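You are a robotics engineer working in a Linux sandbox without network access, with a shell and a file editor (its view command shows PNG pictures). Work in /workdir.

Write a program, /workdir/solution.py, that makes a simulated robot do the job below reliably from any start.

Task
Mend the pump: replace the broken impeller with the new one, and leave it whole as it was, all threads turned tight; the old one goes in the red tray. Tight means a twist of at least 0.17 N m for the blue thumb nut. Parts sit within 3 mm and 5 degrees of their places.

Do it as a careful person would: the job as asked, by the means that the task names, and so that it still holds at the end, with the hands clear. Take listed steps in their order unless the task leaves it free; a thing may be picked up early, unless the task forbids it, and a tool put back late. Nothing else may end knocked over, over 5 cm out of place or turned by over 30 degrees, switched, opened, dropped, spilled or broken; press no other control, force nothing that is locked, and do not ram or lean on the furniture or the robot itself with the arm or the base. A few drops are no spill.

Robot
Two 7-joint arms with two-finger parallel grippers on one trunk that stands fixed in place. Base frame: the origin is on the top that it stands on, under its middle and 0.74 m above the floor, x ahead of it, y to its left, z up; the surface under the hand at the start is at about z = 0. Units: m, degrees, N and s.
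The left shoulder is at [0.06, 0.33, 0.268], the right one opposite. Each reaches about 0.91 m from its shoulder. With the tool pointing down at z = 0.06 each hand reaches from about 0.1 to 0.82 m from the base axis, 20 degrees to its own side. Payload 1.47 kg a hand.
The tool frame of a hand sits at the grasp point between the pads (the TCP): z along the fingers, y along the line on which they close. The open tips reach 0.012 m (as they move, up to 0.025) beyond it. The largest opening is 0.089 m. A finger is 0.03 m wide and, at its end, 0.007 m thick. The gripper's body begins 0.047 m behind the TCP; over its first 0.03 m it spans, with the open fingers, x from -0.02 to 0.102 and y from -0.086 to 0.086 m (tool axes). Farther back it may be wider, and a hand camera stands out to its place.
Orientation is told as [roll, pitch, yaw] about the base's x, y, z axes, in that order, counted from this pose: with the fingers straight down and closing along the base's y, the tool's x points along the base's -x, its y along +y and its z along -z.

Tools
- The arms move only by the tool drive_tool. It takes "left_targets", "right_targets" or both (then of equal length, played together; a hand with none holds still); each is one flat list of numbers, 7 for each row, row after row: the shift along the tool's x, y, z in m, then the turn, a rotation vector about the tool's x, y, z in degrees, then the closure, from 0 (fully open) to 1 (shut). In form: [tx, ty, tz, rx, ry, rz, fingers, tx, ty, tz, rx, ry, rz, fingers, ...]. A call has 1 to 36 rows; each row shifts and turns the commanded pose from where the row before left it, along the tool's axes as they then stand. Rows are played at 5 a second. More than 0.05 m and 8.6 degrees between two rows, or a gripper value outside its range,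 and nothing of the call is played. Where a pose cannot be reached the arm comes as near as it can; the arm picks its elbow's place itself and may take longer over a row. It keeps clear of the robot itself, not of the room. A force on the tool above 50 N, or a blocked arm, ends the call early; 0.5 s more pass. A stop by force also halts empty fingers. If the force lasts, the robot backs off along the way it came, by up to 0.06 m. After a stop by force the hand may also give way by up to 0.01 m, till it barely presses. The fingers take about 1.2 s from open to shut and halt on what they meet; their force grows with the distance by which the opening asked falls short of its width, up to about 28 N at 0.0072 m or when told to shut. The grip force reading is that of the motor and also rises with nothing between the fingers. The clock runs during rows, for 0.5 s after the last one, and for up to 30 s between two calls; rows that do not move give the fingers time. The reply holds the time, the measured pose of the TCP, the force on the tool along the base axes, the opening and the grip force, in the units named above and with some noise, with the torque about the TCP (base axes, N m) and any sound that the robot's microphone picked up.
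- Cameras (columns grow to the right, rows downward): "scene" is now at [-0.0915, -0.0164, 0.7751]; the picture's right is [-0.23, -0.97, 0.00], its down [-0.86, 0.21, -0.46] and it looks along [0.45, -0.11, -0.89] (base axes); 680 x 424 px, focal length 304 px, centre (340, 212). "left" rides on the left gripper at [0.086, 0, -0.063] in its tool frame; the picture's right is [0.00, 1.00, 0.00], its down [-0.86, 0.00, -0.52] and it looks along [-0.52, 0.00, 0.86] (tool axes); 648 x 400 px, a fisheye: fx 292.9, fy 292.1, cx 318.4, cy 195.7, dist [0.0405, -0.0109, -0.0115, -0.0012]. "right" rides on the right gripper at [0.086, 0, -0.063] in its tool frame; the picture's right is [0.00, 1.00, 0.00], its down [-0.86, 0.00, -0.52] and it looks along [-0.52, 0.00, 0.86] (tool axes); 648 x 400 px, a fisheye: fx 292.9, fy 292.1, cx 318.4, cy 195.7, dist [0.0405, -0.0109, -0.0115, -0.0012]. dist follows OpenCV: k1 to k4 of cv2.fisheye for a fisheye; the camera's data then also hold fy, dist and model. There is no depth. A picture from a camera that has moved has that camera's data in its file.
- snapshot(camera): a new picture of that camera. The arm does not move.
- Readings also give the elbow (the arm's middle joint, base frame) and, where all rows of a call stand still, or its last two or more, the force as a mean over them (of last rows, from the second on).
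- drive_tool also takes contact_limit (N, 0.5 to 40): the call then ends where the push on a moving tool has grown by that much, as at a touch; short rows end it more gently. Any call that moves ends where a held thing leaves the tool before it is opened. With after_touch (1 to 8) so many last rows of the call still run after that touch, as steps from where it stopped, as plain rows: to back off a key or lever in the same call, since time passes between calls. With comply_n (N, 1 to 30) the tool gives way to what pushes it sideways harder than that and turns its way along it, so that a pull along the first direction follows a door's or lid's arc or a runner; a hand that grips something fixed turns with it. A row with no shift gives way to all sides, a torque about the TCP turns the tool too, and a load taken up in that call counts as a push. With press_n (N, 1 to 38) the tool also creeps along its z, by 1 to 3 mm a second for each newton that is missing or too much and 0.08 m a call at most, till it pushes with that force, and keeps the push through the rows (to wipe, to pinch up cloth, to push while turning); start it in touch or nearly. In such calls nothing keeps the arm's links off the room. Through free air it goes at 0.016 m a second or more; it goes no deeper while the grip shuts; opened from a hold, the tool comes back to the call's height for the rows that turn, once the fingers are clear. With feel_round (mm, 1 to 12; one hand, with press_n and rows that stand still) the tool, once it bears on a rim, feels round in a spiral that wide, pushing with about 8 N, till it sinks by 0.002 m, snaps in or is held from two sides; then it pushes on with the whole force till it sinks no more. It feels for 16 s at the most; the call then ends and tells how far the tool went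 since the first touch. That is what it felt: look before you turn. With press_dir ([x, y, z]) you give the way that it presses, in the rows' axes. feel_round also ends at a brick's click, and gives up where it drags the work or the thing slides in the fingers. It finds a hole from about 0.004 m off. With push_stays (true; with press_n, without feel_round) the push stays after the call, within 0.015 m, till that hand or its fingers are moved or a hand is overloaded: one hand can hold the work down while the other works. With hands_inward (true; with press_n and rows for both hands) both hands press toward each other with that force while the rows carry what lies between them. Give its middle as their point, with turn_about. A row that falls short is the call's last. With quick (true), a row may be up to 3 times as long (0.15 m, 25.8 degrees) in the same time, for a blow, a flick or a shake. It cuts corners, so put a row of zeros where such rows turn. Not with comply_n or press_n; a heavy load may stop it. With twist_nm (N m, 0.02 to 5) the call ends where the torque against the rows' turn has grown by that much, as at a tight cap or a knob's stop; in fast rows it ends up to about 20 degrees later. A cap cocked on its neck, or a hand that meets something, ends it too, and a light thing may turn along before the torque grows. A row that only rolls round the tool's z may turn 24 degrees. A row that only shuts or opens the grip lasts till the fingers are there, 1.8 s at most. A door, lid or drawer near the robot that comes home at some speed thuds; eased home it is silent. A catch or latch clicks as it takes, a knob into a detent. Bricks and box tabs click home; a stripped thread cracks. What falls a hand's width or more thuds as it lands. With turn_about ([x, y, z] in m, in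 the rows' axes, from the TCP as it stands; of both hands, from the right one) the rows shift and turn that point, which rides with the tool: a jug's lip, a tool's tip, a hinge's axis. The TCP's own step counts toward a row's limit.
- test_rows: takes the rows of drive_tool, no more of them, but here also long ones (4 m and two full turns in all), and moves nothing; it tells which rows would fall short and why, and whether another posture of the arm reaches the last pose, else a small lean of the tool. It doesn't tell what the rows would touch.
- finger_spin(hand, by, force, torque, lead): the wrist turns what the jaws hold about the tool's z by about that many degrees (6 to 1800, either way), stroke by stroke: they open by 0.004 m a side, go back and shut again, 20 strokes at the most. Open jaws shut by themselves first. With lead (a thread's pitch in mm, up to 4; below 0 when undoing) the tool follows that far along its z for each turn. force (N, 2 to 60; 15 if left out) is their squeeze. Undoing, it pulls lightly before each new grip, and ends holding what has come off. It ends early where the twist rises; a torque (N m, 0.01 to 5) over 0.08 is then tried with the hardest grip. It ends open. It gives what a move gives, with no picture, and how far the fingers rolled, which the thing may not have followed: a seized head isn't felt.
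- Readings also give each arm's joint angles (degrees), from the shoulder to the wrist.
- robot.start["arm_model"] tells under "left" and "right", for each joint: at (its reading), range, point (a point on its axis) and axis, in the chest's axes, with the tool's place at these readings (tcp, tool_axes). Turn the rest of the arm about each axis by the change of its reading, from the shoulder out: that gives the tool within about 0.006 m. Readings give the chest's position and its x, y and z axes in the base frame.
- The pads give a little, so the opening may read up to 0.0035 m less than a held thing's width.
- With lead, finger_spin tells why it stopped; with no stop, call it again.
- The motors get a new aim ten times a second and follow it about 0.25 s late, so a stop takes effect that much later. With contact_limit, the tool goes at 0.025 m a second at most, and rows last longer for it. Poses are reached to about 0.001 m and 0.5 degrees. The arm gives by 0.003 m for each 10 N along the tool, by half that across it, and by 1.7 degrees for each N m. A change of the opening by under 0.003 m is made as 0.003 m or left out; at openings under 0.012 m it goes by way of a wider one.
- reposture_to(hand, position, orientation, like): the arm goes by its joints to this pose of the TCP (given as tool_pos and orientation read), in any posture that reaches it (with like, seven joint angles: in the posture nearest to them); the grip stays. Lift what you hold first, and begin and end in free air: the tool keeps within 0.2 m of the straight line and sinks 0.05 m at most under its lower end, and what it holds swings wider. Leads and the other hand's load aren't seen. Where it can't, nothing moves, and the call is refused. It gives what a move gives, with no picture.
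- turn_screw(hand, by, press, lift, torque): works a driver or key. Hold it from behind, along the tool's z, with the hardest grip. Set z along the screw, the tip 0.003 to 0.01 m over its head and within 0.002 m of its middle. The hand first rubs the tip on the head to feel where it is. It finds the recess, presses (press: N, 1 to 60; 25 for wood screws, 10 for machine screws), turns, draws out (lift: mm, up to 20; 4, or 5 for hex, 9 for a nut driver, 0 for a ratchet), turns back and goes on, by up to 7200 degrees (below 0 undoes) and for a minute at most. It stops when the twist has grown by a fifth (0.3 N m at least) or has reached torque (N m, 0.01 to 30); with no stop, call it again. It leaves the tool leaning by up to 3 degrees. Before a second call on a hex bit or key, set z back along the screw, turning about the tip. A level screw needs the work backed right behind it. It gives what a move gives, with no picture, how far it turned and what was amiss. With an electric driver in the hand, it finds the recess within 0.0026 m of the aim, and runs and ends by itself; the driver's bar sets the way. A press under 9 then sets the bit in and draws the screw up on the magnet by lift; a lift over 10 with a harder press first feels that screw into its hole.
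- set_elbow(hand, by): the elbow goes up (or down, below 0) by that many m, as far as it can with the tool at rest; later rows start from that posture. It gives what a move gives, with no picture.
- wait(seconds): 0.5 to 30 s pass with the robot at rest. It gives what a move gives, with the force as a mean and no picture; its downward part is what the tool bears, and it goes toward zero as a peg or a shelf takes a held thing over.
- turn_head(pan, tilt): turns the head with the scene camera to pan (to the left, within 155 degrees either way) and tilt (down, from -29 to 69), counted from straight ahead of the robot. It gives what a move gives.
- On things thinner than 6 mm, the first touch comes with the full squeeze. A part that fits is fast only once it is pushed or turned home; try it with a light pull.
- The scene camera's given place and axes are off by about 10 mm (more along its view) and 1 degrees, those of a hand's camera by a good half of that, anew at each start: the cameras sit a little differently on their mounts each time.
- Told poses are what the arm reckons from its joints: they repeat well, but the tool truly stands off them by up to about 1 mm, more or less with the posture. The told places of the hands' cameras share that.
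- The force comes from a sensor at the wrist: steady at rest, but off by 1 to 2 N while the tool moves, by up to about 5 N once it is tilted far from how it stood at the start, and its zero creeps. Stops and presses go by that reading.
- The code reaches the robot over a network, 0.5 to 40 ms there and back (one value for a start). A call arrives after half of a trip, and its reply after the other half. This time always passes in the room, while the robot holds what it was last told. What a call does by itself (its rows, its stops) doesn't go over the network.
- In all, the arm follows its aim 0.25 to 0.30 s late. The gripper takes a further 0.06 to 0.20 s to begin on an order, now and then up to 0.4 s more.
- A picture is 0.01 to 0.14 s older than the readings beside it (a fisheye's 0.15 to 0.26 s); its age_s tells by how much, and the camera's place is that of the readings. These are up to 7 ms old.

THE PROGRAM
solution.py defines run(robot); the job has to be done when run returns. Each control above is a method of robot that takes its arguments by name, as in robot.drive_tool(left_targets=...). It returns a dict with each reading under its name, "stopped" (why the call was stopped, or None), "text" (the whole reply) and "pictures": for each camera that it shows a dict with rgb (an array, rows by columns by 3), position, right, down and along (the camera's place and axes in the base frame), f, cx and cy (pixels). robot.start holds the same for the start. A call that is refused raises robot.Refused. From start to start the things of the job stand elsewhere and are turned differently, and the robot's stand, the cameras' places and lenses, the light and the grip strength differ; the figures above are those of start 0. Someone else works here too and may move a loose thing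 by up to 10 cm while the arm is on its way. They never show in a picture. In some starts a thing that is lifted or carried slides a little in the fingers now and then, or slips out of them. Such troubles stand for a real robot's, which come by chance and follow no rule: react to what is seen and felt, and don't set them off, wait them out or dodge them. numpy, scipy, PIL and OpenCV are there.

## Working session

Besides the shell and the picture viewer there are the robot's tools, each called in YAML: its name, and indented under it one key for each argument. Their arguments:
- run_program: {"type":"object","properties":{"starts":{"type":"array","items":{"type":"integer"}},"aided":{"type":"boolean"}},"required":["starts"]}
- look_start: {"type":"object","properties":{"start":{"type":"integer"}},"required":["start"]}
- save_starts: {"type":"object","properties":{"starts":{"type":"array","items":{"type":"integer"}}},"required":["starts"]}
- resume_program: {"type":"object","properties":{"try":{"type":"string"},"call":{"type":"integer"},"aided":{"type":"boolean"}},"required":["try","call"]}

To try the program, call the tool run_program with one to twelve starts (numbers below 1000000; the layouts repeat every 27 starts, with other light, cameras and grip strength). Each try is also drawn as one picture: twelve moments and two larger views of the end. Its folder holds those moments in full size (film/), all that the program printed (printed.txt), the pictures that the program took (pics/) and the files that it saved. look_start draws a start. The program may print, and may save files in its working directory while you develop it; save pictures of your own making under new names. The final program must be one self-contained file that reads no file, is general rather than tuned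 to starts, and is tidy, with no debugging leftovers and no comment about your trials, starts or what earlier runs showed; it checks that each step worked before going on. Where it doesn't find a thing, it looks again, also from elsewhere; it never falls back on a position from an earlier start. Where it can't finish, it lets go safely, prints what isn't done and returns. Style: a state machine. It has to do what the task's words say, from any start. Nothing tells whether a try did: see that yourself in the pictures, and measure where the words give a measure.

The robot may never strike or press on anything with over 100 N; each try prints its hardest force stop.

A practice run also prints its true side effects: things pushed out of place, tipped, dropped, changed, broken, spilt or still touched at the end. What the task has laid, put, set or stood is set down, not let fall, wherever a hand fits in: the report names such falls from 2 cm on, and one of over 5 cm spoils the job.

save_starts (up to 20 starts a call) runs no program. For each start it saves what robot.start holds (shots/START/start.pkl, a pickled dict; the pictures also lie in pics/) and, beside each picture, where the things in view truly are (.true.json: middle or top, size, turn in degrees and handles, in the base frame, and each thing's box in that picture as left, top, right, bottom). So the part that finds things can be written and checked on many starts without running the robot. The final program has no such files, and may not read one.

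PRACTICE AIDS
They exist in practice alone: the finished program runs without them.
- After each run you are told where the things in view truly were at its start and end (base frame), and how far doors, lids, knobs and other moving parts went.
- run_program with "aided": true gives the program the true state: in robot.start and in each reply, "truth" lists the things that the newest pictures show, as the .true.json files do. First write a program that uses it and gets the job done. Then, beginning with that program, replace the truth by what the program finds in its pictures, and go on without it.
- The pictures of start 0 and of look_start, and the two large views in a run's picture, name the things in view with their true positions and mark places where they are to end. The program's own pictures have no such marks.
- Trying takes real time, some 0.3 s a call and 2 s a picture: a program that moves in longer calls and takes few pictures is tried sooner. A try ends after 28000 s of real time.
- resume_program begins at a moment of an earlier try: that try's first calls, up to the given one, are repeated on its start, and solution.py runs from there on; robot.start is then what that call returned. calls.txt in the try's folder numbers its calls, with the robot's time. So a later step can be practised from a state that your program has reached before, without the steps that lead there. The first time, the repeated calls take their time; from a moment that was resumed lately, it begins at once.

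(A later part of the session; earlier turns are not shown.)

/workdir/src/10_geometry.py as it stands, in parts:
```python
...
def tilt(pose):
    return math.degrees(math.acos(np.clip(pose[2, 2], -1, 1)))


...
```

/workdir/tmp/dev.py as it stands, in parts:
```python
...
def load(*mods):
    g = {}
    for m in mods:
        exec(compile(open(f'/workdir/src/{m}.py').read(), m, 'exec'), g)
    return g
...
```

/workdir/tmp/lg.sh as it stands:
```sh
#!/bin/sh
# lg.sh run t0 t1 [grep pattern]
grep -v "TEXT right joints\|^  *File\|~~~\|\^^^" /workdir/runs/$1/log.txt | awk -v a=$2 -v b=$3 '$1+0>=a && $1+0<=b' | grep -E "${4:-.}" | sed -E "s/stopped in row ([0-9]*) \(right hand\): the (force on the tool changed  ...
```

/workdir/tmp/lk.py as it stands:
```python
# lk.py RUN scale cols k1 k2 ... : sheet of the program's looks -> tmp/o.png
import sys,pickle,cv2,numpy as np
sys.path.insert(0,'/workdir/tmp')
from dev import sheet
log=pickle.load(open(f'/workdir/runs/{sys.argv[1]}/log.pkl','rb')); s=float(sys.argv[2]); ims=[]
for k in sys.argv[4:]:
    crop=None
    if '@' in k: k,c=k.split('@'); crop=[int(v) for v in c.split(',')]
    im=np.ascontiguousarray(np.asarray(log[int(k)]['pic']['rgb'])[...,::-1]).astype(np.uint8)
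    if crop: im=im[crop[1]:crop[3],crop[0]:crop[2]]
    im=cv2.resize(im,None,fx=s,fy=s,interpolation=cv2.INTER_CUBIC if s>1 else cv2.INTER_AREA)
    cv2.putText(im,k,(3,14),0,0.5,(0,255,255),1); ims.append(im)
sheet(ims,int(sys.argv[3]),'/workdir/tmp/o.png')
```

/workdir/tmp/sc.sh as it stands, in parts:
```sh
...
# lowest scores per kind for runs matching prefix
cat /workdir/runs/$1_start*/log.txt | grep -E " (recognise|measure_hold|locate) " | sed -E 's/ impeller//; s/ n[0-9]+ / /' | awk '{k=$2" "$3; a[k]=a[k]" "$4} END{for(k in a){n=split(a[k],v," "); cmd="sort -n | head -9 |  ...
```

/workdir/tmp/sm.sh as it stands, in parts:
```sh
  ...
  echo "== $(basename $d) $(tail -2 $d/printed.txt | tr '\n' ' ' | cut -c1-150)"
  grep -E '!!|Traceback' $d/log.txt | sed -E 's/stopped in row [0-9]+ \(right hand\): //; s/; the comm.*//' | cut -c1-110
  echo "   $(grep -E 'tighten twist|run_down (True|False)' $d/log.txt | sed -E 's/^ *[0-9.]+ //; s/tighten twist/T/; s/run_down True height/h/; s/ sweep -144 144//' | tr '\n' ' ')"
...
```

```bash
cd /workdir; tmp/lg.sh 031_start126 335 375; tmp/lg.sh 031_start126 0 345 'recognise|locate|look [0-9]'
```

```text
 337.3 #156 d10 {c3.5} [282.3,-213.4,27.6] [0.1,-0.3,-90.3] F [0.3,0.9,0.8] Tz 0.0 gap 0.0248 J [-16,-12,-54] STOP9 as was asked; the commanded p
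 338.4 #157 d1 [282.3,-213.4,27.5] [0.1,-0.3,-90.3] F [0.3,0.5,0.2] Tz 0.0 gap 0.0367 J [-16,-12,-54] 
 339.1 #158 d1 [281.4,-214.1,62.4] [0.2,0.0,-90.3] F [0.6,0.2,-0.1] Tz -0.01 gap 0.0367 J [-15,-12,-54] 
 339.1 release lying loose
 340.1 look 16 [281.9,-213.6,62.4] w-62 lean[-0.0,-0.1]
 340.1 recognise nut n1 0.87 [282.3,-213.7,-0.2] yaw54.2 tilt0.0 err[0.3,-0.7,-0.7] tt0 ty-37
 340.1 next_state -> REMOVE_HOUSING call 160
 340.1 choose [148.3,-63.6,134.5] w-18 lean[0.0,-0.0]
 342.2 #162 d1 [281.9,-213.6,62.3] [0.1,0.0,-90.3] F [0.4,0.5,0.1] Tz -0.01 gap 0.0496 J [-15,-12,-54] 
 345.0 #163 d11 [147.8,-63.0,164.6] [0.1,0.0,-90.2] F [0.2,0.4,0.2] Tz 0.0 gap 0.0496 J [12,8,-24] 
 346.9 #164 d7 {c5.0} [148.0,-63.7,134.5] [0.0,-0.1,-89.8] F [0.5,0.3,0.1] Tz 0.0 gap 0.0496 J [12,8,-25] 
 348.8 #165 d1 [147.9,-63.7,134.5] [0.0,-0.1,-89.8] F [0.4,0.3,0.1] Tz 0.0 gap 0.0336 J [12,8,-25] 
 348.8 take housing [0.2,0.0,60.5]
 351.7 #166 d12 {c12} [148.0,-63.4,180.6] [0.1,-0.1,-89.8] F [0.4,0.7,-1.0] Tz 0.0 gap 0.0336 J [11,8,-25] 
 351.7 choose [390.1,-240.9,60.6] w-15 lean[0.0,-0.0]
 355.9 #168 d14 [390.3,-240.8,80.6] [0.1,-0.3,-150.1] F [0.3,0.5,-0.4] Tz 0.0 gap 0.0336 J [-10,-3,-13] 
 356.9 look 17 [390.1,-241.0,80.2] w-15 lean[-0.2,0.2]
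 356.9 measure_hold housing 0.80 [0.1,-0.1,60.2] tilt0.3 yaw135.3 err[-0.2,0.9,0.1] tt0 ty-105
 359.0 #171 d10 {c3.5} [390.5,-240.6,75.7] [0.0,-0.3,-150.1] F [0.5,0.6,0.7] Tz -0.01 gap 0.0336 J [-10,-2,-13] STOP4 as was asked; the commanded p
 359.0 !! remove_housing: the housing finds no footing
 360.9 #173 d2 {c12} [390.6,-241.0,83.7] [0.1,-0.2,-150.1] F [0.2,0.5,-0.6] Tz -0.01 gap 0.0336 J [-10,-3,-13] 
 360.9 choose [390.2,-241.0,60.3] w-15 lean[0.0,-0.0]
 362.9 #175 d3 [390.1,-240.9,80.0] [-0.3,0.0,-150.1] F [0.3,0.6,-0.6] Tz -0.01 gap 0.0336 J [-10,-2,-13] 
 363.9 look 18 [390.2,-240.9,80.2] w-15 lean[0.3,0.1]
 363.9 measure_hold housing 0.81 [0.1,-0.1,60.3] tilt0.3 yaw135.3 err[-0.0,0.3,0.2] tt0 ty-105
 365.8 #178 d10 {c3.5} [390.4,-240.7,75.3] [-0.4,0.1,-150.1] F [0.4,0.6,0.4] Tz -0.01 gap 0.0336 J [-10,-2,-14] STOP4 as was asked; the commanded p
 365.8 !! recover: the housing finds no footing
 367.7 #180 d2 {c12} [390.1,-240.9,83.8] [-0.3,0.1,-150.1] F [0.3,0.6,-0.8] Tz -0.02 gap 0.0336 J [-10,-2,-13] 
 367.7 choose [390.2,-241.0,60.3] w-15 lean[0.0,-0.0]
 369.4 #182 d3 [389.8,-240.9,80.3] [0.1,0.4,-150.1] F [0.5,0.4,-0.9] Tz -0.02 gap 0.0336 J [-10,-3,-13] 
 370.4 look 19 [390.0,-240.9,80.6] w-15 lean[0.1,-0.4]
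 370.4 measure_hold housing 0.80 [-0.0,-0.2,60.2] tilt0.2 yaw135.3 err[0.0,1.2,0.6] tt0 ty-105
 372.4 #185 d10 {c3.5} [390.2,-241.2,75.5] [0.1,0.2,-150.1] F [0.3,0.2,0.5] Tz 0.0 gap 0.0336 J [-10,-2,-13] STOP4 as was asked; the commanded p
 372.4 !! recover: the housing finds no footing
 374.4 #187 d2 {c12} [389.9,-241.3,84.1] [0.1,0.2,-150.1] F [0.1,0.5,-0.6] Tz -0.02 gap 0.0336 J [-10,-3,-13] 
 374.4 choose [390.2,-241.0,60.5] w-15 lean[0.0,-0.0]
 11.8 look 0 [361.4,-379.9,360.1] w-10 lean[-0.0,0.1]
 15.4 look 1 [360.4,-139.8,359.9] w32 lean[0.1,0.1]
 18.8 look 2 [300.6,59.9,360.2] w19 lean[-0.1,0.0]
 22.5 look 3 [151.3,-71.3,339.6] w-0 lean[0.0,-0.2]
 27.3 look 4 [158.5,-110.5,199.6] w-125 lean[-0.1,0.3]
 30.4 look 5 [188.8,-38.8,170.2] w-65 lean[0.1,-0.0]
 33.6 look 6 [103.2,-54.8,200.2] w10 lean[0.0,-0.2]
 35.9 look 7 [197.7,-88.5,170.1] w-10 lean[-0.2,0.2]
 39.1 look 8 [142.0,-21.7,169.9] w64 lean[-0.1,-0.0]
 42.4 look 9 [120.5,-96.8,199.9] w125 lean[-0.1,-0.1]
 44.4 look 10 [180.5,-45.7,169.9] w117 lean[0.1,0.1]
 44.4 locate new impeller n11 0.90 [129.5,-203.2,0.7] yaw57.3 tilt0.0 err[0.5,-0.2,0.2] tt0 ty58
 44.4 locate tray n11 0.76 [340.3,-374.3,0.3] yaw159.7 tilt0.0 err[1.3,1.7,-0.2] tt0 ty-20
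 150.1 look 11 [267.0,-153.4,46.7] w-64 lean[0.2,0.1]
 155.5 look 12 [267.6,-152.3,62.5] w-64 lean[-0.1,-0.0]
 155.5 recognise nut n1 0.82 [267.9,-152.7,-0.2] yaw-135.5 tilt0.0 err[-0.1,0.3,-0.7] tt0 ty0
 239.4 look 13 [188.3,97.7,46.8] w-77 lean[0.2,0.1]
 244.9 look 14 [187.3,97.9,62.5] w-76 lean[-0.0,-0.2]
 244.9 recognise nut n1 0.86 [187.8,97.9,0.0] yaw4.8 tilt0.0 err[-0.2,-0.1,-0.5] tt0 ty32
 334.6 look 15 [281.5,-213.6,48.6] w-62 lean[-0.3,-0.1]
 340.1 look 16 [281.9,-213.6,62.4] w-62 lean[-0.0,-0.1]
 340.1 recognise nut n1 0.87 [282.3,-213.7,-0.2] yaw54.2 tilt0.0 err[0.3,-0.7,-0.7] tt0 ty-37
```

```bash
cd /workdir; python3 tmp/lk.py 031_start126 1 2 0 16 17 18; ls runs/031_start126; python3 - <<'E'
import pickle
log=pickle.load(open('/workdir/runs/031_start126/log.pkl','rb'))
for k in (12,15,16,17,18):
    t=log[k]['truth']; t=t['things'] if isinstance(t,dict) else t
    print(k,[(o['name'],o.get('centre')) for o in t])
E
```

```text
calls.txt
film
film.png
log.pkl
log.txt
pics
printed.txt
solution.py
states.pkl
12 [('new impeller', [0.129, -0.203, 0.012]), ('pump housing', [0.147, -0.062, 0.103]), ('blue thumb nut', [0.268, -0.153, 0.008]), ('blue thumb nut', [0.158, -0.011, 0.113]), ('blue thumb nut', [0.096, -0.073, 0.113]), ('broken impeller', [0.148, -0.064, 0.086]), ('red tray inside', None), ('pump leaflet', [0.473, -0.052, 0.133]), ('red tray', [0.339, -0.376, 0.013])]
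15 [('new impeller', [0.129, -0.203, 0.012]), ('pump housing', [0.147, -0.062, 0.103]), ('blue thumb nut', [0.268, -0.153, 0.008]), ('blue thumb nut', [0.188, 0.098, 0.008]), ('blue thumb nut', [0.282, -0.214, 0.029]), ('broken impeller', [0.148, -0.064, 0.086]), ('red tray inside', None), ('red tray', [0.339, -0.376, 0.013]), ('pump leaflet', [0.473, -0.052, 0.133])]
16 [('new impeller', [0.129, -0.203, 0.012]), ('pump housing', [0.147, -0.062, 0.103]), ('blue thumb nut', [0.343, -0.191, 0.008]), ('blue thumb nut', [0.188, 0.098, 0.008]), ('blue thumb nut', [0.282, -0.213, 0.008]), ('broken impeller', [0.148, -0.064, 0.086]), ('red tray inside', None), ('red tray', [0.339, -0.376, 0.013]), ('pump leaflet', [0.473, -0.052, 0.133])]
17 [('new impeller', [0.129, -0.203, 0.012]), ('pump housing', [0.391, -0.239, 0.049]), ('blue thumb nut', [0.343, -0.191, 0.008]), ('blue thumb nut', [0.188, 0.098, 0.008]), ('blue thumb nut', [0.282, -0.213, 0.008]), ('broken impeller', [0.148, -0.064, 0.086]), ('red tray inside', None), ('red tray', [0.339, -0.376, 0.013]), ('pump leaflet', [0.473, -0.052, 0.133])]
18 [('new impeller', [0.129, -0.203, 0.012]), ('pump housing', [0.391, -0.238, 0.049]), ('blue thumb nut', [0.343, -0.191, 0.008]), ('blue thumb nut', [0.188, 0.098, 0.008]), ('blue thumb nut', [0.282, -0.213, 0.008]), ('broken impeller', [0.148, -0.064, 0.086]), ('red tray inside', None), ('red tray', [0.339, -0.376, 0.013]), ('pump leaflet', [0.473, -0.052, 0.133])]
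```

View /workdir/tmp/o.png

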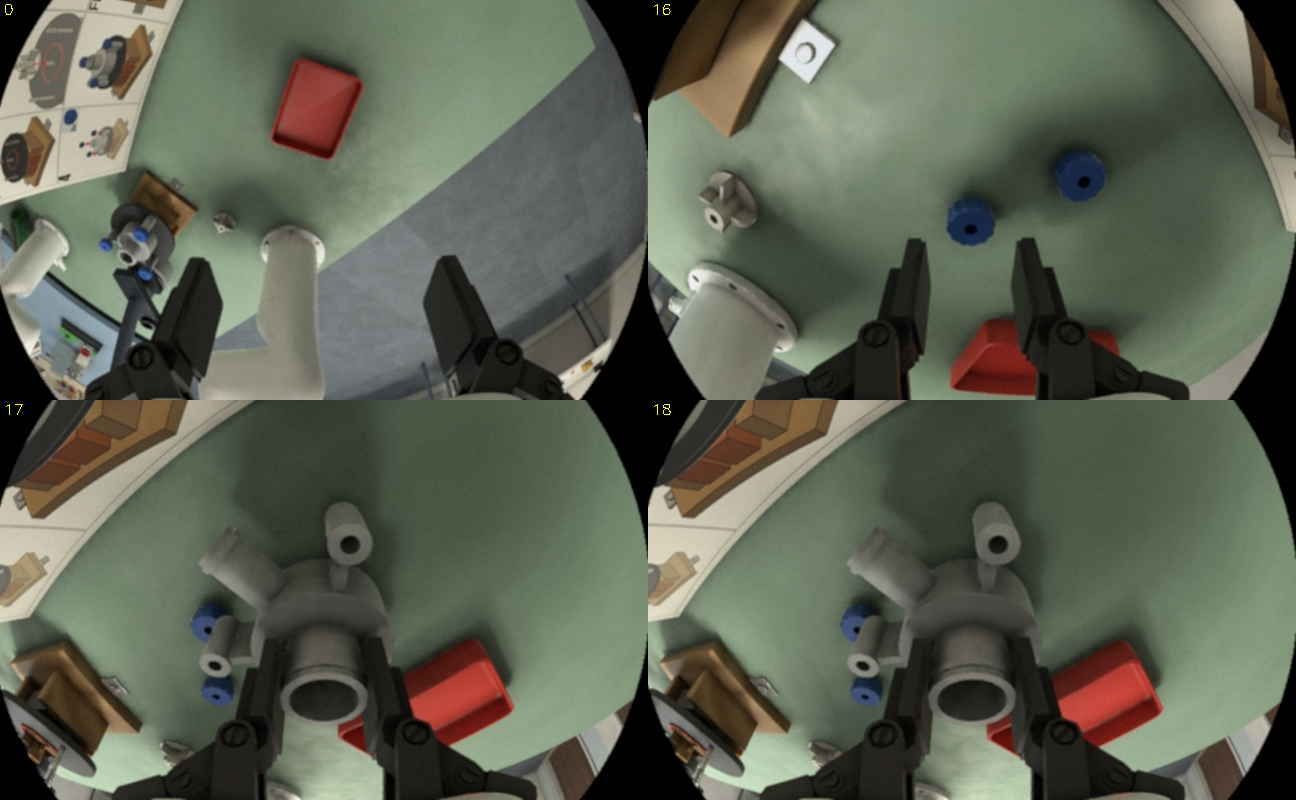

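```bash
cd /workdir; tmp/lg.sh 031_start132 225 1000 '\->|!!|recognise|locate|choose|take |release' | cut -c1-150 | head -120
```

```text
 230.7 take nut [-0.1,-0.0,27.4]
 231.7 choose [382.5,132.6,27.4] w-5 lean[0.0,-0.0]
 235.4 !! remove_nut: STOP13 held thing left the tool; the 
 250.5 recognise nut n3 0.88 [232.0,-96.6,0.3] yaw162.4 tilt0.0 err[-1.0,0.4,-0.2] tt0 ty-39
 250.5 recognise new impeller n3 0.89 [397.5,17.9,0.2] yaw8.1 tilt0.0 err[-0.5,-0.1,-0.3] tt0 ty7
 250.5 recognise tray n3 0.80 [273.1,-413.7,0.8] yaw96.0 tilt0.0 truth none
 250.5 next_state -> SEARCH call 124
 250.5 choose [353.2,114.0,220.0] w-18 lean[0.0,-0.0]
 256.6 choose [353.2,114.0,220.0] w42 lean[0.0,-0.0]
 260.5 locate nut n2 0.73 [631.9,145.6,-0.0] yaw20.0 tilt0.0 err[-4.1,0.6,-0.5] tt180 ty-72
 260.5 next_state -> REMOVE_NUT call 133
 332.4 take nut [0.2,0.0,27.1]
 333.4 choose [287.5,197.3,27.1] w-23 lean[0.0,-0.0]
 344.0 release lying loose
 345.0 recognise nut n1 0.91 [288.5,196.7,-0.1] yaw51.5 tilt0.0 err[-0.5,-0.3,-0.6] tt0 ty-70
 345.0 next_state -> REMOVE_HOUSING call 171
 345.0 choose [259.6,49.7,134.5] w-28 lean[0.0,-0.0]
 353.4 take housing [0.1,0.0,60.5]
 356.4 choose [415.3,129.1,60.5] w-23 lean[0.0,-0.0]
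 365.6 release lying loose
 366.6 recognise housing n1 0.89 [415.3,128.3,-0.1] yaw-104.3 tilt0.0 err[0.1,0.2,0.1] tt0 ty-104
 366.6 next_state -> SCRAP_OLD call 186
 366.6 choose [259.6,49.7,115.6] w-28 lean[0.0,-0.0]
 375.1 take old impeller [0.4,0.0,41.8]
 376.8 choose [272.8,-413.6,44.8] w-21 lean[0.0,-0.0]
 389.8 release lying loose
 390.9 next_state -> FIT_NEW call 201
 390.9 choose [396.0,17.7,33.7] w38 lean[3.4,-23.8]
 392.6 choose [397.5,17.9,83.7] w-44 lean[0.0,-0.0]
 399.3 recognise new impeller n1 0.88 [397.5,17.8,0.1] yaw7.2 tilt0.0 err[-0.5,-0.2,-0.4] tt0 ty7
 405.4 recognise new impeller n2 0.91 [397.6,18.1,0.4] yaw7.1 tilt0.0 err[-0.4,0.1,-0.1] tt0 ty7
 410.5 recognise new impeller n1 0.93 [397.5,17.7,0.1] yaw6.7 tilt0.0 err[-0.5,-0.3,-0.4] tt0 ty7
 412.9 take new impeller [-12.5,0.0,31.5]
 413.9 choose [258.3,49.6,107.9] w63 lean[0.0,-23.8]
 425.4 release lying loose
 426.4 recognise new impeller n1 0.97 [259.8,49.9,74.4] yaw-0.1 tilt0.0 err[-0.2,-0.1,-0.1] tt0 ty0
 426.4 next_state -> FIT_HOUSING call 227
 426.4 choose [415.3,128.3,60.4] w52 lean[0.0,-0.0]
 428.5 choose [415.3,128.3,110.4] w-8 lean[0.0,-0.0]
 432.9 recognise housing n1 0.12 [422.2,116.0,-0.2] yaw-103.5 tilt0.0 err[3.9,85.9,-0.0] tt0 ty-105
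 432.9 !! fit_housing: the housing is not where it was seen
 449.9 recognise nut n3 0.89 [232.1,-96.5,0.5] yaw172.4 tilt0.0 err[-0.9,0.5,0.0] tt0 ty-39
 449.9 recognise nut n3 0.00 [633.1,146.7,-0.0] yaw20.0 tilt0.0 err[-2.9,1.7,-0.5] tt180 ty-72
 449.9 recognise nut n3 0.92 [288.2,197.5,0.2] yaw41.5 tilt0.0 err[-0.8,0.5,-0.3] tt0 ty-70
 449.9 recognise tray n3 0.85 [273.5,-413.6,1.5] yaw96.5 tilt0.0 truth none
 449.9 next_state -> SEARCH call 244
 449.9 choose none
 449.9 choose none
 449.9 choose none
 449.9 choose none
 449.9 choose none
 449.9 choose none
 449.9 choose none
 449.9 choose none
 449.9 choose [511.9,145.6,220.0] w61 lean[0.0,-0.0]
 467.5 choose [631.9,25.6,220.0] w-13 lean[0.0,-0.0]
 471.4 locate nut n2 0.66 [635.5,144.4,-0.2] yaw-10.2 tilt0.0 err[-0.5,-0.6,-0.7] tt180 ty-72
 471.4 next_state -> SEARCH call 492
 471.4 choose [415.3,128.3,220.0] w-8 lean[0.0,-0.0]
 480.3 choose [415.3,128.3,220.0] w52 lean[0.0,-0.0]
 484.1 locate housing n2 0.59 [110.0,-298.9,52.9] yaw-1.2 tilt93.4 err[-311.4,-302.7,22.2] tt0 ty-105
 484.1 choose [535.3,128.3,220.0] w44 lean[0.0,-0.0]
 505.0 locate housing n3 0.76 [417.5,30.2,-0.1] yaw-105.2 tilt0.0 err[-0.7,0.1,0.1] tt0 ty-105
 505.0 next_state -> FIT_HOUSING call 505
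 505.0 choose [417.5,30.2,60.4] w-45 lean[0.0,-0.0]
 529.3 choose [417.5,30.2,110.4] w45 lean[0.0,-0.0]
 533.0 recognise housing n1 0.75 [417.7,30.4,0.0] yaw-105.1 tilt0.0 err[-0.5,0.3,0.2] tt0 ty-105
 538.4 recognise housing n2 0.76 [417.8,30.4,0.1] yaw-105.1 tilt0.0 err[-0.4,0.3,0.3] tt0 ty-105
 543.8 recognise housing n1 0.82 [417.7,30.4,0.2] yaw-105.1 tilt0.0 err[-0.5,0.3,0.4] tt0 ty-105
 545.7 take housing [-0.5,0.1,60.6]
 546.7 choose [259.5,50.0,134.6] w-42 lean[0.1,0.1]
 561.0 release lying loose
 562.1 recognise housing n1 0.85 [259.8,50.3,74.1] yaw-90.1 tilt0.0 err[-0.2,0.3,0.3] tt0 ty-90
 562.1 next_state -> PLACE_NUT call 531
 562.1 choose [232.1,-96.5,27.8] w16 lean[0.0,-0.0]
 564.4 choose [232.1,-96.5,77.8] w-51 lean[0.0,-0.0]
 568.0 recognise nut n1 0.89 [232.5,-97.0,0.5] yaw177.4 tilt0.0 err[-0.5,0.0,-0.0] tt0 ty-39
 573.4 recognise nut n2 0.89 [232.5,-96.9,0.5] yaw177.4 tilt0.0 err[-0.5,0.1,0.0] tt0 ty-39
 578.5 recognise nut n1 0.86 [232.4,-97.1,0.7] yaw167.4 tilt0.0 err[-0.6,-0.1,0.2] tt0 ty-39
 580.7 take nut [0.1,-0.0,27.6]
 581.7 choose [259.5,-3.4,139.4] w-1 lean[0.0,-0.1]
 590.5 release lying loose
 591.5 recognise nut n1 0.91 [259.7,-3.2,111.6] yaw-165.1 tilt0.0 err[-0.3,-0.2,0.1] tt0 ty-21
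 591.5 next_state -> RUN_DOWN call 557
 672.2 next_state -> PLACE_NUT call 586
 672.2 choose [636.4,145.0,28.9] w5 lean[4.6,-6.6]
 674.2 choose [635.5,104.4,78.9] w127 lean[0.0,-0.0]
 681.2 recognise nut n1 0.69 [634.9,142.4,-0.5] yaw-20.3 tilt0.0 err[-1.1,-2.6,-1.0] tt180 ty-72
 686.8 recognise nut n2 0.48 [635.0,142.7,-0.9] yaw-20.3 tilt0.0 err[-1.0,-2.3,-1.4] tt180 ty-72
 686.8 !! place_nut: the nut is not where it was seen
 702.9 recognise nut n3 0.89 [288.3,196.8,0.2] yaw41.5 tilt0.0 err[-0.7,-0.2,-0.3] tt0 ty-70
 702.9 recognise tray n3 0.86 [273.3,-414.1,1.5] yaw96.2 tilt0.0 truth none
 702.9 next_state -> SEARCH call 644
 702.9 choose none
 702.9 choose none
 702.9 choose none
 702.9 choose none
 702.9 choose none
 702.9 choose none
 702.9 choose none
 702.9 choose none
 702.9 choose [514.9,142.4,220.0] w16 lean[0.0,-0.0]
 718.5 choose [634.9,22.4,220.0] w62 lean[0.0,-0.0]
 722.4 locate nut n2 0.77 [635.2,145.1,15.9] yaw-44.6 tilt178.5 err[-0.7,-0.1,0.4] tt180 ty-72
 722.4 next_state -> SET_RIGHT call 892
 722.4 choose [634.4,141.5,31.4] w-36 lean[23.2,-6.0]
 728.0 choose [596.6,155.5,81.4] w-123 lean[0.0,-0.0]
 735.8 recognise nut n1 0.85 [636.2,144.9,14.9] yaw-44.6 tilt179.3 err[0.1,-0.2,-0.6] tt180 ty-72
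 741.3 !! set_right: the arm falls short of its aim
 758.2 recognise nut n3 0.81 [637.6,144.0,12.2] yaw-45.1 tilt171.6 err[0.6,-1.1,-3.2] tt180 ty-72
 758.2 recognise nut n3 0.00 [287.1,197.1,0.2] yaw41.5 tilt0.0 err[-1.9,0.1,-0.3] tt0 ty-70
 758.2 recognise tray n3 0.80 [273.2,-413.8,1.3] yaw95.9 tilt0.0 truth none
 758.2 next_state -> SEARCH call 931
 758.2 choose [288.3,196.8,220.0] w-23 lean[0.0,-0.0]
 764.2 choose [288.3,196.8,220.0] w37 lean[0.0,-0.0]
 768.1 locate nut n2 0.86 [288.0,196.8,-0.0] yaw-0.0 tilt0.0 err[-1.0,-0.2,-0.5] tt0 ty-70
 768.1 next_state -> SET_RIGHT call 940
 768.1 choose none
 768.1 choose none
 768.1 !! set_right: there is no room to take hold of the nut
```

```bash
cd /workdir; tmp/lg.sh 031_start132 228 237; tmp/lg.sh 031_start132 722 1000 '#|!!|choose|recog' | cut -c1-190 | grep -v test_rows | head -90
```

```text
 229.5 #109 d12 [302.8,80.3,139.2] [0.2,-0.1,23.7] F [-0.3,-0.1,0.7] Tz -0.01 gap 0.0249 J [42,-9,-138] 
 230.7 #110 d3 [302.8,80.2,142.5] [0.2,-0.1,23.7] F [-0.3,0.1,0.4] Tz -0.01 gap 0.0249 J [42,-8,-138] 
 230.7 take nut [-0.1,-0.0,27.4]
 231.7 #111 d2 {c12} [302.7,80.4,150.4] [0.2,-0.1,23.7] F [-0.3,0.0,0.4] Tz -0.01 gap 0.0249 J [42,-8,-139] 
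 231.7 choose [382.5,132.6,27.4] w-5 lean[0.0,-0.0]
 235.4 #113 d20 [353.3,114.2,117.4] [-0.3,0.0,-67.8] F [-0.4,0.1,0.2] Tz 0.0 gap 0.0159 J [28,-13,-47] STOP13 held thing left the tool; the 
 235.4 !! remove_nut: STOP13 held thing left the tool; the 
 722.4 choose [634.4,141.5,31.4] w-36 lean[23.2,-6.0]
 728.0 #899 d1 [634.9,22.5,220.5] [-0.1,0.1,150.0] F [0.2,-0.1,0.1] Tz 0.0 gap 0.0397 J [6,-4,63] 
 728.0 choose [596.6,155.5,81.4] w-123 lean[0.0,-0.0]
 734.8 #916 d27 [595.7,154.1,81.1] [0.0,0.0,-15.2] F [-0.1,0.1,-0.2] Tz 0.0 gap 0.0397 J [25,-24,-118] 
 735.8 recognise nut n1 0.85 [636.2,144.9,14.9] yaw-44.6 tilt179.3 err[0.1,-0.2,-0.6] tt180 ty-72
 740.2 #919 d17 [639.3,144.1,92.0] [-0.6,25.6,-105.1] F [-0.3,0.0,0.0] Tz -0.01 gap 0.0397 J [21,1,-44] 
 741.3 #920 d3 [628.6,139.7,71.2] [2.7,20.6,-92.7] F [-0.4,-0.2,0.1] Tz -0.01 gap 0.0397 J [21,-3,-52] 
 741.3 !! set_right: the arm falls short of its aim
 748.6 #922 d28 [292.0,-381.7,361.2] [-0.2,-0.4,-134.6] F [0.0,-0.2,-0.2] Tz 0.0 gap 0.0397 J [-2,-2,-55] 
 752.6 #925 d11 [291.5,-139.9,360.9] [-0.3,-0.2,-135.1] F [-0.1,0.0,-0.2] Tz 0.0 gap 0.0397 J [27,17,-26] 
 756.1 #928 d9 [230.0,59.5,359.7] [0.0,-0.2,-94.7] F [0.1,0.0,-0.1] Tz 0.0 gap 0.0397 J [52,14,-31] 
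 757.2 #929 set_e 0 {'hand': 'right','by': 0.3} [230.1,59.2,359.6] [0.0,-0.2,-94.8] F [0.0,-0.1,-0.3] Tz 0.0 gap 0.0397 J [42,9,-27] 
 758.2 recognise nut n3 0.81 [637.6,144.0,12.2] yaw-45.1 tilt171.6 err[0.6,-1.1,-3.2] tt180 ty-72
 758.2 recognise nut n3 0.00 [287.1,197.1,0.2] yaw41.5 tilt0.0 err[-1.9,0.1,-0.3] tt0 ty-70
 758.2 recognise tray n3 0.80 [273.2,-413.8,1.3] yaw95.9 tilt0.0 truth none
 758.2 choose [288.3,196.8,220.0] w-23 lean[0.0,-0.0]
 762.2 #933 d9 [288.4,196.8,219.9] [-0.1,0.1,-90.1] F [-0.1,0.2,-0.1] Tz 0.0 gap 0.0397 J [45,-20,-11] 
 763.2 #934 set_e 0 {'hand': 'right','by': 0.3} [288.3,196.6,219.8] [-0.1,0.1,-90.1] F [-0.1,0.0,-0.5] Tz 0.0 gap 0.0397 J [36,-15,-14] 
 764.2 choose [288.3,196.8,220.0] w37 lean[0.0,-0.0]
 767.1 #938 d10 [288.3,196.9,220.4] [0.0,-0.1,-149.8] F [-0.1,0.0,-0.3] Tz 0.0 gap 0.0397 J [27,-11,43] 
 768.1 choose none
 768.1 choose none
 768.1 !! set_right: there is no room to take hold of the nut
 777.5 #942 d24 [328.0,-430.7,360.1] [0.0,0.1,134.7] F [-0.1,0.0,0.0] Tz -0.01 gap 0.0397 J [-18,-12,38] 
 781.5 #945 d11 [329.2,-189.2,360.4] [-0.2,0.1,134.8] F [0.0,-0.1,-0.1] Tz 0.0 gap 0.0397 J [8,5,67] 
 785.0 #948 d9 [269.3,10.5,360.4] [-0.1,0.2,175.1] F [-0.1,-0.1,-0.1] Tz 0.0 gap 0.0397 J [25,7,57] 
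 786.1 recognise nut n3 0.00 [636.4,145.9,12.1] yaw-44.1 tilt171.6 err[-0.5,0.2,-3.4] tt180 ty-72
 786.1 recognise nut n3 0.91 [288.7,197.0,0.0] yaw-0.0 tilt0.0 err[-0.3,0.0,-0.5] tt0 ty-70
 786.1 recognise tray n3 0.83 [273.6,-414.2,1.5] yaw96.4 tilt0.0 truth none
 786.1 choose none
 786.1 choose none
 786.1 choose none
 786.1 choose none
 786.1 choose none
 786.1 choose none
 786.1 choose none
 786.1 choose none
 786.1 choose [517.6,144.0,220.0] w61 lean[0.0,-0.0]
 802.1 #1192 d13 [518.5,143.9,220.3] [0.2,-0.1,165.0] F [-0.1,-0.3,0.3] Tz 0.0 gap 0.0397 J [21,-14,67] 
 803.1 choose [637.6,24.0,220.0] w-13 lean[0.0,-0.0]
 806.0 #1196 d10 [637.3,24.2,219.7] [0.0,0.0,-134.8] F [-0.4,-0.1,-0.4] Tz 0.0 gap 0.0397 J [27,-20,-6] 
 807.0 choose [636.7,141.4,32.4] w-71 lean[22.6,8.1]
 810.2 #1207 d1 [637.2,24.4,219.8] [0.0,0.0,-134.8] F [-0.2,0.1,-0.2] Tz 0.0 gap 0.0397 J [27,-20,-6] 
 810.2 choose [596.5,155.2,82.4] w-123 lean[0.0,-0.0]
 814.9 #1220 d17 [595.7,154.6,82.1] [0.0,-0.3,-15.0] F [0.0,0.0,0.1] Tz 0.0 gap 0.0397 J [30,-30,-117] 
 815.9 recognise nut n1 0.86 [635.9,145.0,15.1] yaw19.8 tilt179.5 err[-0.1,-0.1,-0.4] tt180 ty-72
 819.0 #1223 d13 [633.3,141.6,81.3] [0.8,22.9,-63.4] F [-0.5,-0.4,0.2] Tz -0.03 gap 0.0397 J [22,1,-84] 
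 820.2 #1224 d2 [625.5,146.0,80.8] [3.3,18.6,-54.8] F [-0.4,-0.1,0.0] Tz -0.01 gap 0.0397 J [21,-1,-90] 
 820.2 !! set_right: the arm falls short of its aim
 827.3 #1226 d27 [361.5,-380.2,361.0] [0.1,0.0,-179.9] F [-0.2,0.1,-0.2] Tz 0.0 gap 0.0397 J [0,0,-10] 
 831.1 #1229 d10 [360.5,-140.2,360.9] [0.2,0.0,-179.8] F [-0.5,-0.2,0.2] Tz 0.0 gap 0.0397 J [25,11,21] 
 834.7 #1232 d9 [299.8,59.9,360.2] [0.1,-0.1,-140.0] F [-0.2,-0.1,0.1] Tz 0.0 gap 0.0397 J [44,4,16] 
 835.6 #1233 set_e 0 {'hand': 'right','by': 0.3} [299.8,59.8,360.2] [0.1,-0.1,-140.1] F [-0.2,0.0,0.2] Tz 0.0 gap 0.0397 J [44,4,16] 
 836.6 recognise nut n3 0.00 [635.9,145.0,15.1] yaw19.8 tilt179.5 err[-0.1,-0.1,-0.4] tt180 ty-72
 836.6 recognise nut n3 0.89 [288.4,197.2,0.5] yaw-0.0 tilt0.0 err[-0.6,0.2,0.0] tt0 ty-70
 836.6 recognise tray n3 0.85 [273.3,-413.5,1.6] yaw96.3 tilt0.0 truth none
 836.6 choose none
 836.6 choose none
 836.6 choose none
 836.6 choose none
 836.6 choose none
 836.6 choose none
 836.6 choose none
 836.6 choose none
 836.6 choose [515.9,145.0,220.0] w16 lean[0.0,-0.0]
 852.4 #1477 d12 [515.9,145.8,219.7] [0.0,-0.2,-149.6] F [-0.3,0.3,0.1] Tz 0.0 gap 0.0397 J [34,-24,26] 
 853.4 choose [635.9,25.0,220.0] w62 lean[0.0,-0.0]
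 856.3 #1481 d10 [635.7,25.3,220.0] [-0.2,0.0,150.1] F [-0.3,0.2,0.0] Tz 0.0 gap 0.0397 J [24,-18,68] 
 857.3 choose [634.8,141.6,30.8] w-41 lean[23.7,-3.9]
 861.0 #1489 d1 [635.8,25.4,220.2] [-0.2,0.0,150.0] F [-0.3,0.2,0.1] Tz 0.0 gap 0.0397 J [24,-18,68] 
 861.0 choose [596.6,155.6,80.8] w-123 lean[0.0,-0.0]
 868.0 #1502 d27 [595.5,155.0,80.9] [0.3,-0.1,-15.1] F [-0.2,-0.3,-0.3] Tz 0.0 gap 0.0397 J [34,-34,-118] 
 869.0 recognise nut n1 0.87 [636.4,144.6,14.5] yaw-99.5 tilt179.5 err[0.3,-0.4,-1.0] tt180 ty-72
 873.3 #1505 d16 [636.6,140.8,79.5] [-1.4,25.3,-99.8] F [-0.4,-0.2,0.0] Tz 0.0 gap 0.0397 J [33,-12,-44] 
 874.3 recognise nut n2 0.86 [635.0,145.1,16.2] yaw-104.6 tilt178.0 err[-1.3,0.1,0.7] tt180 ty-72
 875.7 #1508 d1 [634.5,141.7,82.3] [-2.7,24.7,-105.9] F [-0.5,0.1,0.0] Tz -0.01 gap 0.0397 J [32,-11,-37] 
 877.6 #1509 d11 {c5.0} [645.6,144.9,82.9] [-0.5,26.3,-105.3] F [-0.7,-0.3,-0.1] Tz -0.02 gap 0.0397 J [31,-12,-38] STOP7 arm was blocked (forearm on so
 877.6 !! set_right: STOP7 arm was blocked (forearm on so
 884.9 #1511 d28 [291.9,-380.3,361.3] [0.1,-0.1,-135.0] F [-0.4,0.1,-0.2] Tz 0.0 gap 0.0397 J [6,5,-64] 
 888.8 #1514 d11 [290.9,-140.1,361.1] [-0.4,-0.1,-135.0] F [-0.2,-0.3,-0.4] Tz 0.0 gap 0.0397 J [35,25,-35] 
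 892.4 #1517 d9 [230.1,60.1,360.5] [0.2,0.1,-95.1] F [-0.3,0.1,-0.3] Tz 0.0 gap 0.0397 J [62,27,-42] 
 893.5 #1518 set_e 0 {'hand': 'right','by': 0.3} [230.1,59.0,360.0] [0.2,0.0,-95.2] F [-0.3,0.1,0.0] Tz 0.0 gap 0.0397 J [50,13,-30] 
 894.6 recognise nut n3 0.82 [635.1,144.1,16.0] yaw-104.3 tilt177.3 err[-1.2,-0.6,0.5] tt180 ty-72
 894.6 recognise nut n3 0.00 [287.3,197.5,0.5] yaw-0.0 tilt0.0 err[-1.7,0.5,0.0] tt0 ty-70
 894.6 recognise tray n3 0.82 [272.2,-413.4,1.3] yaw96.9 tilt0.0 truth none
 894.6 choose [288.4,197.2,220.0] w-23 lean[0.0,-0.0]
 898.5 #1522 d9 [287.6,198.1,219.9] [0.1,-0.1,-89.9] F [-0.3,-0.1,-0.4] Tz 0.01 gap 0.0397 J [54,-26,-7] 
 899.8 #1523 set_e 0 {'hand': 'right','by': 0.3} [287.4,197.2,219.6] [0.1,-0.2,-89.9] F [-0.4,-0.1,-0.5] Tz 0.0 gap 0.0397 J [30,-12,-15] 
 900.8 choose [288.4,197.2,220.0] w37 lean[0.0,-0.0]
 903.6 #1527 d10 [288.3,196.9,220.1] [0.1,-0.2,-149.8] F [-0.4,0.0,0.0] Tz 0.0 gap 0.0397 J [22,-8,42] 
```

View /workdir/runs/031_start132/film.png

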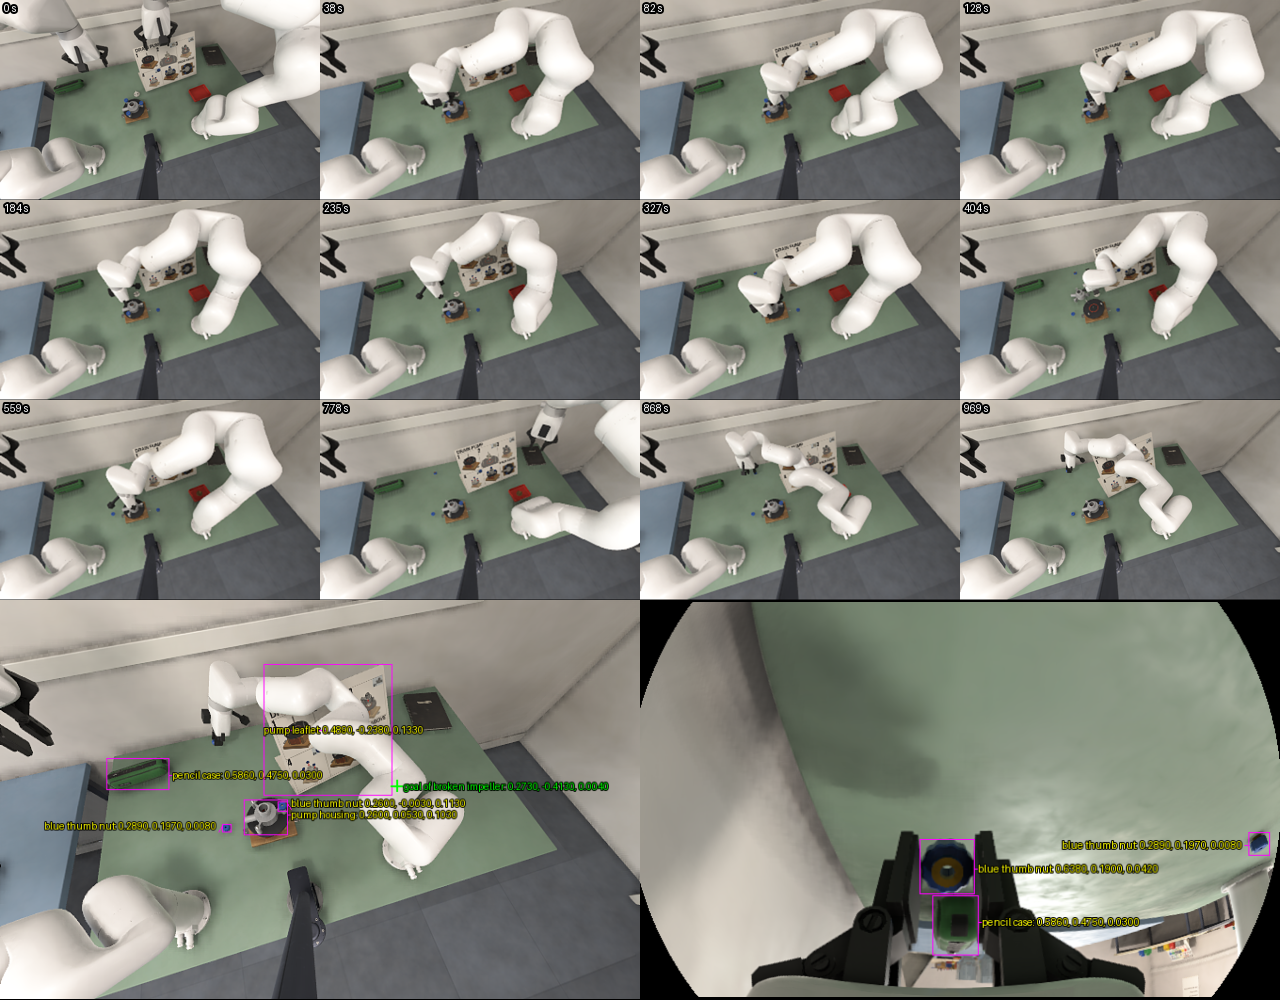

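```bash
cd /workdir; for d in runs/02[0-9]_start* runs/03*_start*; do [ -f $d/log.txt ] && grep -H '!!' $d/log.txt | sed -E 's/stopped in row [0-9]+ \(right hand\): //; s/; the comm.*//; s/runs\///; s/\/log.txt//' | cut -c1-100; done | grep -v "031_start126\|031_start132" | awk '{k=$1" "$4" "$5" "$6" "$7" "$8" "$9" "$10; if(!(k in s)){s[k]=1; print}}' | head -70; ls -d runs/02[0-9]_start* runs/03*_start* | sed 's/_start.*//' | uniq -c
```

```text
020_start1: 439.7 !! insert: the held thing left the tool
020_start1: 439.7 !! fit_housing: the held thing left the tool
020_start10: 475.5 !! search: the housing is not to be found
020_start10: 475.5 !! fit_housing: the housing is not to be found
020_start21: 387.9 !! fit_new: there is no room to take hold of the new impeller
020_start3: 846.2 !! tighten: the nut does not get tight
021_start1: 423.8 !! fit_new: the new impeller does not sit in its place
021_start1: 527.1 !! set_right: the new impeller is not where it was seen
021_start1: 622.8 !! search: the tray is not to be found
021_start1: 744.2 !! set_right: there is no room to take hold of the new impeller
021_start10: 451.5 !! fit_new: the new impeller does not sit in its place
021_start10: 564.8 !! search: the tray is not to be found
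021_start10:1025.1 !! search: the tray is not to be found
021_start10:1086.2 !! set_right: there is no room to take hold of the new impeller
021_start21:  42.9 !! set_right: there is no room to take hold of the new impeller
021_start21: 145.0 !! set_right: the arm falls short of its aim
021_start3: 422.4 !! fit_new: the new impeller does not sit in its place
021_start3: 484.9 !! search: the tray is not to be found
021_start3: 583.0 !! set_right: there is no room to take hold of the new impeller
022_start10: 482.6 !! fit_housing: the held thing left the tool
023_start10: 551.7 !! place_nut: the force on the tool passed its limit at 54 N (the readings are fr
023_start10: 554.3 !! recover: the force on the tool passed its limit at 50 N (the readings are from
023_start10: 556.7 !! recover: the held thing left the tool
023_start10: 610.0 !! set_right: the nut does not come off
023_start10: 747.9 !! place_nut: the held thing left the tool
023_start10:1062.9 !! tighten: the nut is not tight yet
023_start10:1132.0 !! tighten: the nut is not tight yet
023_start10:1203.1 !! tighten: the nut is not tight yet
023_start10:1272.3 !! tighten: the nut is not tight yet
023_start10:1340.7 !! tighten: the nut is not tight yet
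024_start21: 407.2 !! fit_new: the new impeller is not where it was seen
024_start3: 265.6 !! remove_nut: the force on the tool passed its limit at 50 N (the readings are fr
026_start108: 456.2 !! place_nut: the nut is not where it was seen
026_start110: 720.6 !! place_nut: the nut is not where it was seen
026_start112:  78.4 !! remove_nut: the held thing left the tool
026_start112: 303.2 !! remove_nut: there is no room to turn the nut
026_start114: 345.9 !! remove_nut: the arm falls short of its aim
026_start114: 348.9 !! recover: the arm falls short of its aim
026_start115: 443.2 !! fit_housing: there is no room to take hold of the housing
026_start121: 492.2 !! place_nut: the nut is not where it was seen
031_start112: 427.8 !! fit_housing: the housing is not where it was seen
031_start123: 497.7 !! place_nut: the arm falls short of its aim
031_start127:  46.0 !! set_right: there is no room to take hold of the new impeller
031_start127: 522.6 !! place_nut: the nut is not where it was seen
031_start128: 400.5 !! fit_new: the new impeller is not where it was seen
      4 runs/020
      4 runs/021
      1 runs/022
      1 runs/023
      4 runs/024
      1 runs/025
     12 runs/026
      2 runs/027
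      1 runs/028
      2 runs/029
      1 runs/030
     12 runs/031
```

```bash
cd /workdir; python3 - <<'E'
import re,glob
# per run: holds, slides seen by measure_hold
import numpy as np
tot=0
for d in sorted(glob.glob('runs/026_*')+glob.glob('runs/031_*')+glob.glob('runs/024_*')):
    t0=None; out=[]; held=0
    for l in open(d+'/log.txt'):
        m=re.match(r'\s*([\d.]+) take (\D+) \[(.*)\]',l)
        if m: t0=float(m[1]); h=np.array(eval(m[3])); name=m[2]
        m=re.match(r'\s*([\d.]+) measure_hold (\D+) ([\d.]+) \[(.*?)\] tilt([\d.]+)',l)
        if m and t0:
            h2=np.array(eval(m[4]))
            if np.linalg.norm(h2-h)>2: out.append(f"{name[:3]}@{float(m[1])-t0:.0f}s {np.round(h2-h,1).tolist()} t{m[5]}")
            h=h2
        m=re.match(r'\s*([\d.]+) (release|!!.*left the tool)',l)
        if m and t0:
            held+=float(m[1])-t0
            if 'left' in l: out.append(f"DROP {name}@{float(m[1])-t0:.0f}s")
            t0=None
    print(d[5:],round(held),out)
E
```

```text
024_start21 57 []
024_start3 118 []
024_start5 118 []
024_start8 116 []
026_start108 115 []
026_start109 113 []
026_start110 129 ['hou@5s [-2.1, -0.0, 0.1] t3.8']
026_start112 24 ['DROP nut@2s']
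026_start114 21 []
026_start115 118 []
026_start117 121 []
026_start118 112 ['nut@6s [-0.2, 0.0, -2.3] t1.2']
026_start119 114 []
026_start120 117 []
026_start121 117 []
026_start122 113 []
031_start112 121 []
031_start114 133 []
031_start123 133 []
031_start124 136 []
031_start125 121 []
031_start126 138 []
031_start127 141 []
031_start128 129 ['hou@6s [-2.1, 0.3, 0.5] t4.0']
031_start130 122 []
031_start131 129 []
031_start132 91 ['DROP nut@5s']
031_start133 118 []
```

```bash
cd /workdir; tmp/lg.sh 031_start127 40 160 '\->|!!|recognise|locate|choose|look' | cut -c1-140 | uniq; echo; tmp/lg.sh 031_start123 484 505 | grep -v test_rows| cut -c1-170
```

```text
 40.6 look 8 [145.2,-14.8,169.6] w64 lean[-0.1,-0.2]
 43.9 look 9 [123.5,-89.4,200.2] w125 lean[-0.1,0.1]
 46.0 look 10 [184.4,-38.0,169.9] w117 lean[-0.1,0.1]
 46.0 locate new impeller n11 0.63 [10.1,-37.3,26.0] yaw-41.3 tilt128.4 err[-199.1,318.5,6.9] tt0 ty-32
 46.0 locate tray n11 0.80 [368.8,-460.4,-0.3] yaw151.0 tilt0.0 truth none
 46.0 next_state -> SET_RIGHT call 44
 46.0 choose none
 46.0 !! set_right: there is no room to take hold of the new impeller
 81.9 look 11 [290.4,-380.1,360.4] w-57 lean[-0.1,0.1]
 85.8 look 12 [289.5,-140.0,360.1] w-6 lean[0.1,0.1]
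 89.4 look 13 [229.8,59.6,360.6] w-19 lean[-0.0,-0.1]
 89.4 recognise new impeller n3 0.62 [24.2,-39.5,24.3] yaw-29.4 tilt129.2 err[-184.3,317.2,5.0] tt0 ty-32
 89.4 recognise tray n3 0.81 [368.9,-460.4,-0.0] yaw151.7 tilt0.0 truth none
 89.4 next_state -> SET_RIGHT call 54
 89.4 choose none
 89.4 !! set_right: there is no room to take hold of the new impeller
 97.4 look 14 [329.3,-429.9,359.6] w25 lean[-0.0,0.1]
 101.2 look 15 [330.1,-190.2,359.8] w72 lean[-0.1,-0.1]
 104.8 look 16 [270.2,10.1,360.0] w64 lean[0.1,-0.4]
 104.8 recognise new impeller n3 0.62 [6.4,-43.1,22.1] yaw-16.1 tilt113.2 err[-198.0,318.9,5.6] tt0 ty-32
 104.8 recognise tray n3 0.83 [368.8,-459.8,-0.0] yaw151.5 tilt0.0 truth none
 104.8 next_state -> SET_RIGHT call 64
 104.8 choose none
 104.8 !! set_right: there is no room to take hold of the new impeller
 112.5 look 17 [361.0,-379.3,360.1] w-9 lean[0.2,0.1]
 116.3 look 18 [360.2,-140.3,359.5] w32 lean[0.1,0.0]
 119.9 look 19 [300.0,60.0,359.3] w18 lean[-0.2,-0.1]
 119.9 recognise new impeller n3 0.00 [8.2,-43.0,21.1] yaw-17.4 tilt114.6 err[-196.4,318.8,4.3] tt0 ty-32
 119.9 recognise tray n3 0.81 [368.8,-460.5,0.2] yaw151.7 tilt0.0 truth none
 119.9 next_state -> SEARCH call 74
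 119.9 choose [6.4,-43.1,220.0] w101 lean[0.0,-0.0]
 125.4 look 20 [6.7,-43.5,220.2] w101 lean[0.1,0.0]
 125.4 choose none
 125.4 choose [26.4,-8.5,300.0] w36 lean[0.0,-0.0]
 130.3 look 21 [25.8,-8.5,299.5] w36 lean[-0.2,0.2]
 130.3 locate new impeller n2 0.88 [201.1,-352.0,0.1] yaw57.6 tilt0.0 err[0.1,0.0,-0.4] tt0 ty-32
 130.3 next_state -> REMOVE_NUT call 106

 494.5 #260 d3 {'press_n': 10,'feel_round': 4,'press_dir': [-0.009826871352500328,-0.010660257290308698,0.9998948902329313]} [209.3,-53.5,138.2] [1.5,2.4,-96.1] F [8.8,10
 494.5 TEXT the right tool went since the first touch: [-0.0007,-0.0008,-0.0004]
 494.5 insert ok
 496.1 #261 d1 [209.4,-53.4,138.2] [1.5,2.4,-96.1] F [-0.1,0.0,0.3] Tz 0.01 gap 0.0363 J [-5,-4,-19] 
 496.9 #262 d1 [204.9,-59.6,166.4] [1.3,1.0,-96.1] F [0.2,0.0,0.0] Tz 0.02 gap 0.0363 J [-4,-4,-19] 
 497.7 #263 d1 [209.3,-53.8,137.8] [1.3,2.3,-96.1] F [0.2,-0.3,0.1] Tz 0.02 gap 0.0363 J [-5,-4,-20] 
 497.7 !! place_nut: the arm falls short of its aim
 502.5 #265 d16 [289.6,-380.3,359.5] [-0.4,0.0,-135.3] F [0.1,-0.1,0.3] Tz 0.02 gap 0.0363 J [-26,-21,-26] 
 503.6 look 35 [289.6,-380.4,359.5] w-57 lean[0.2,0.2]
```

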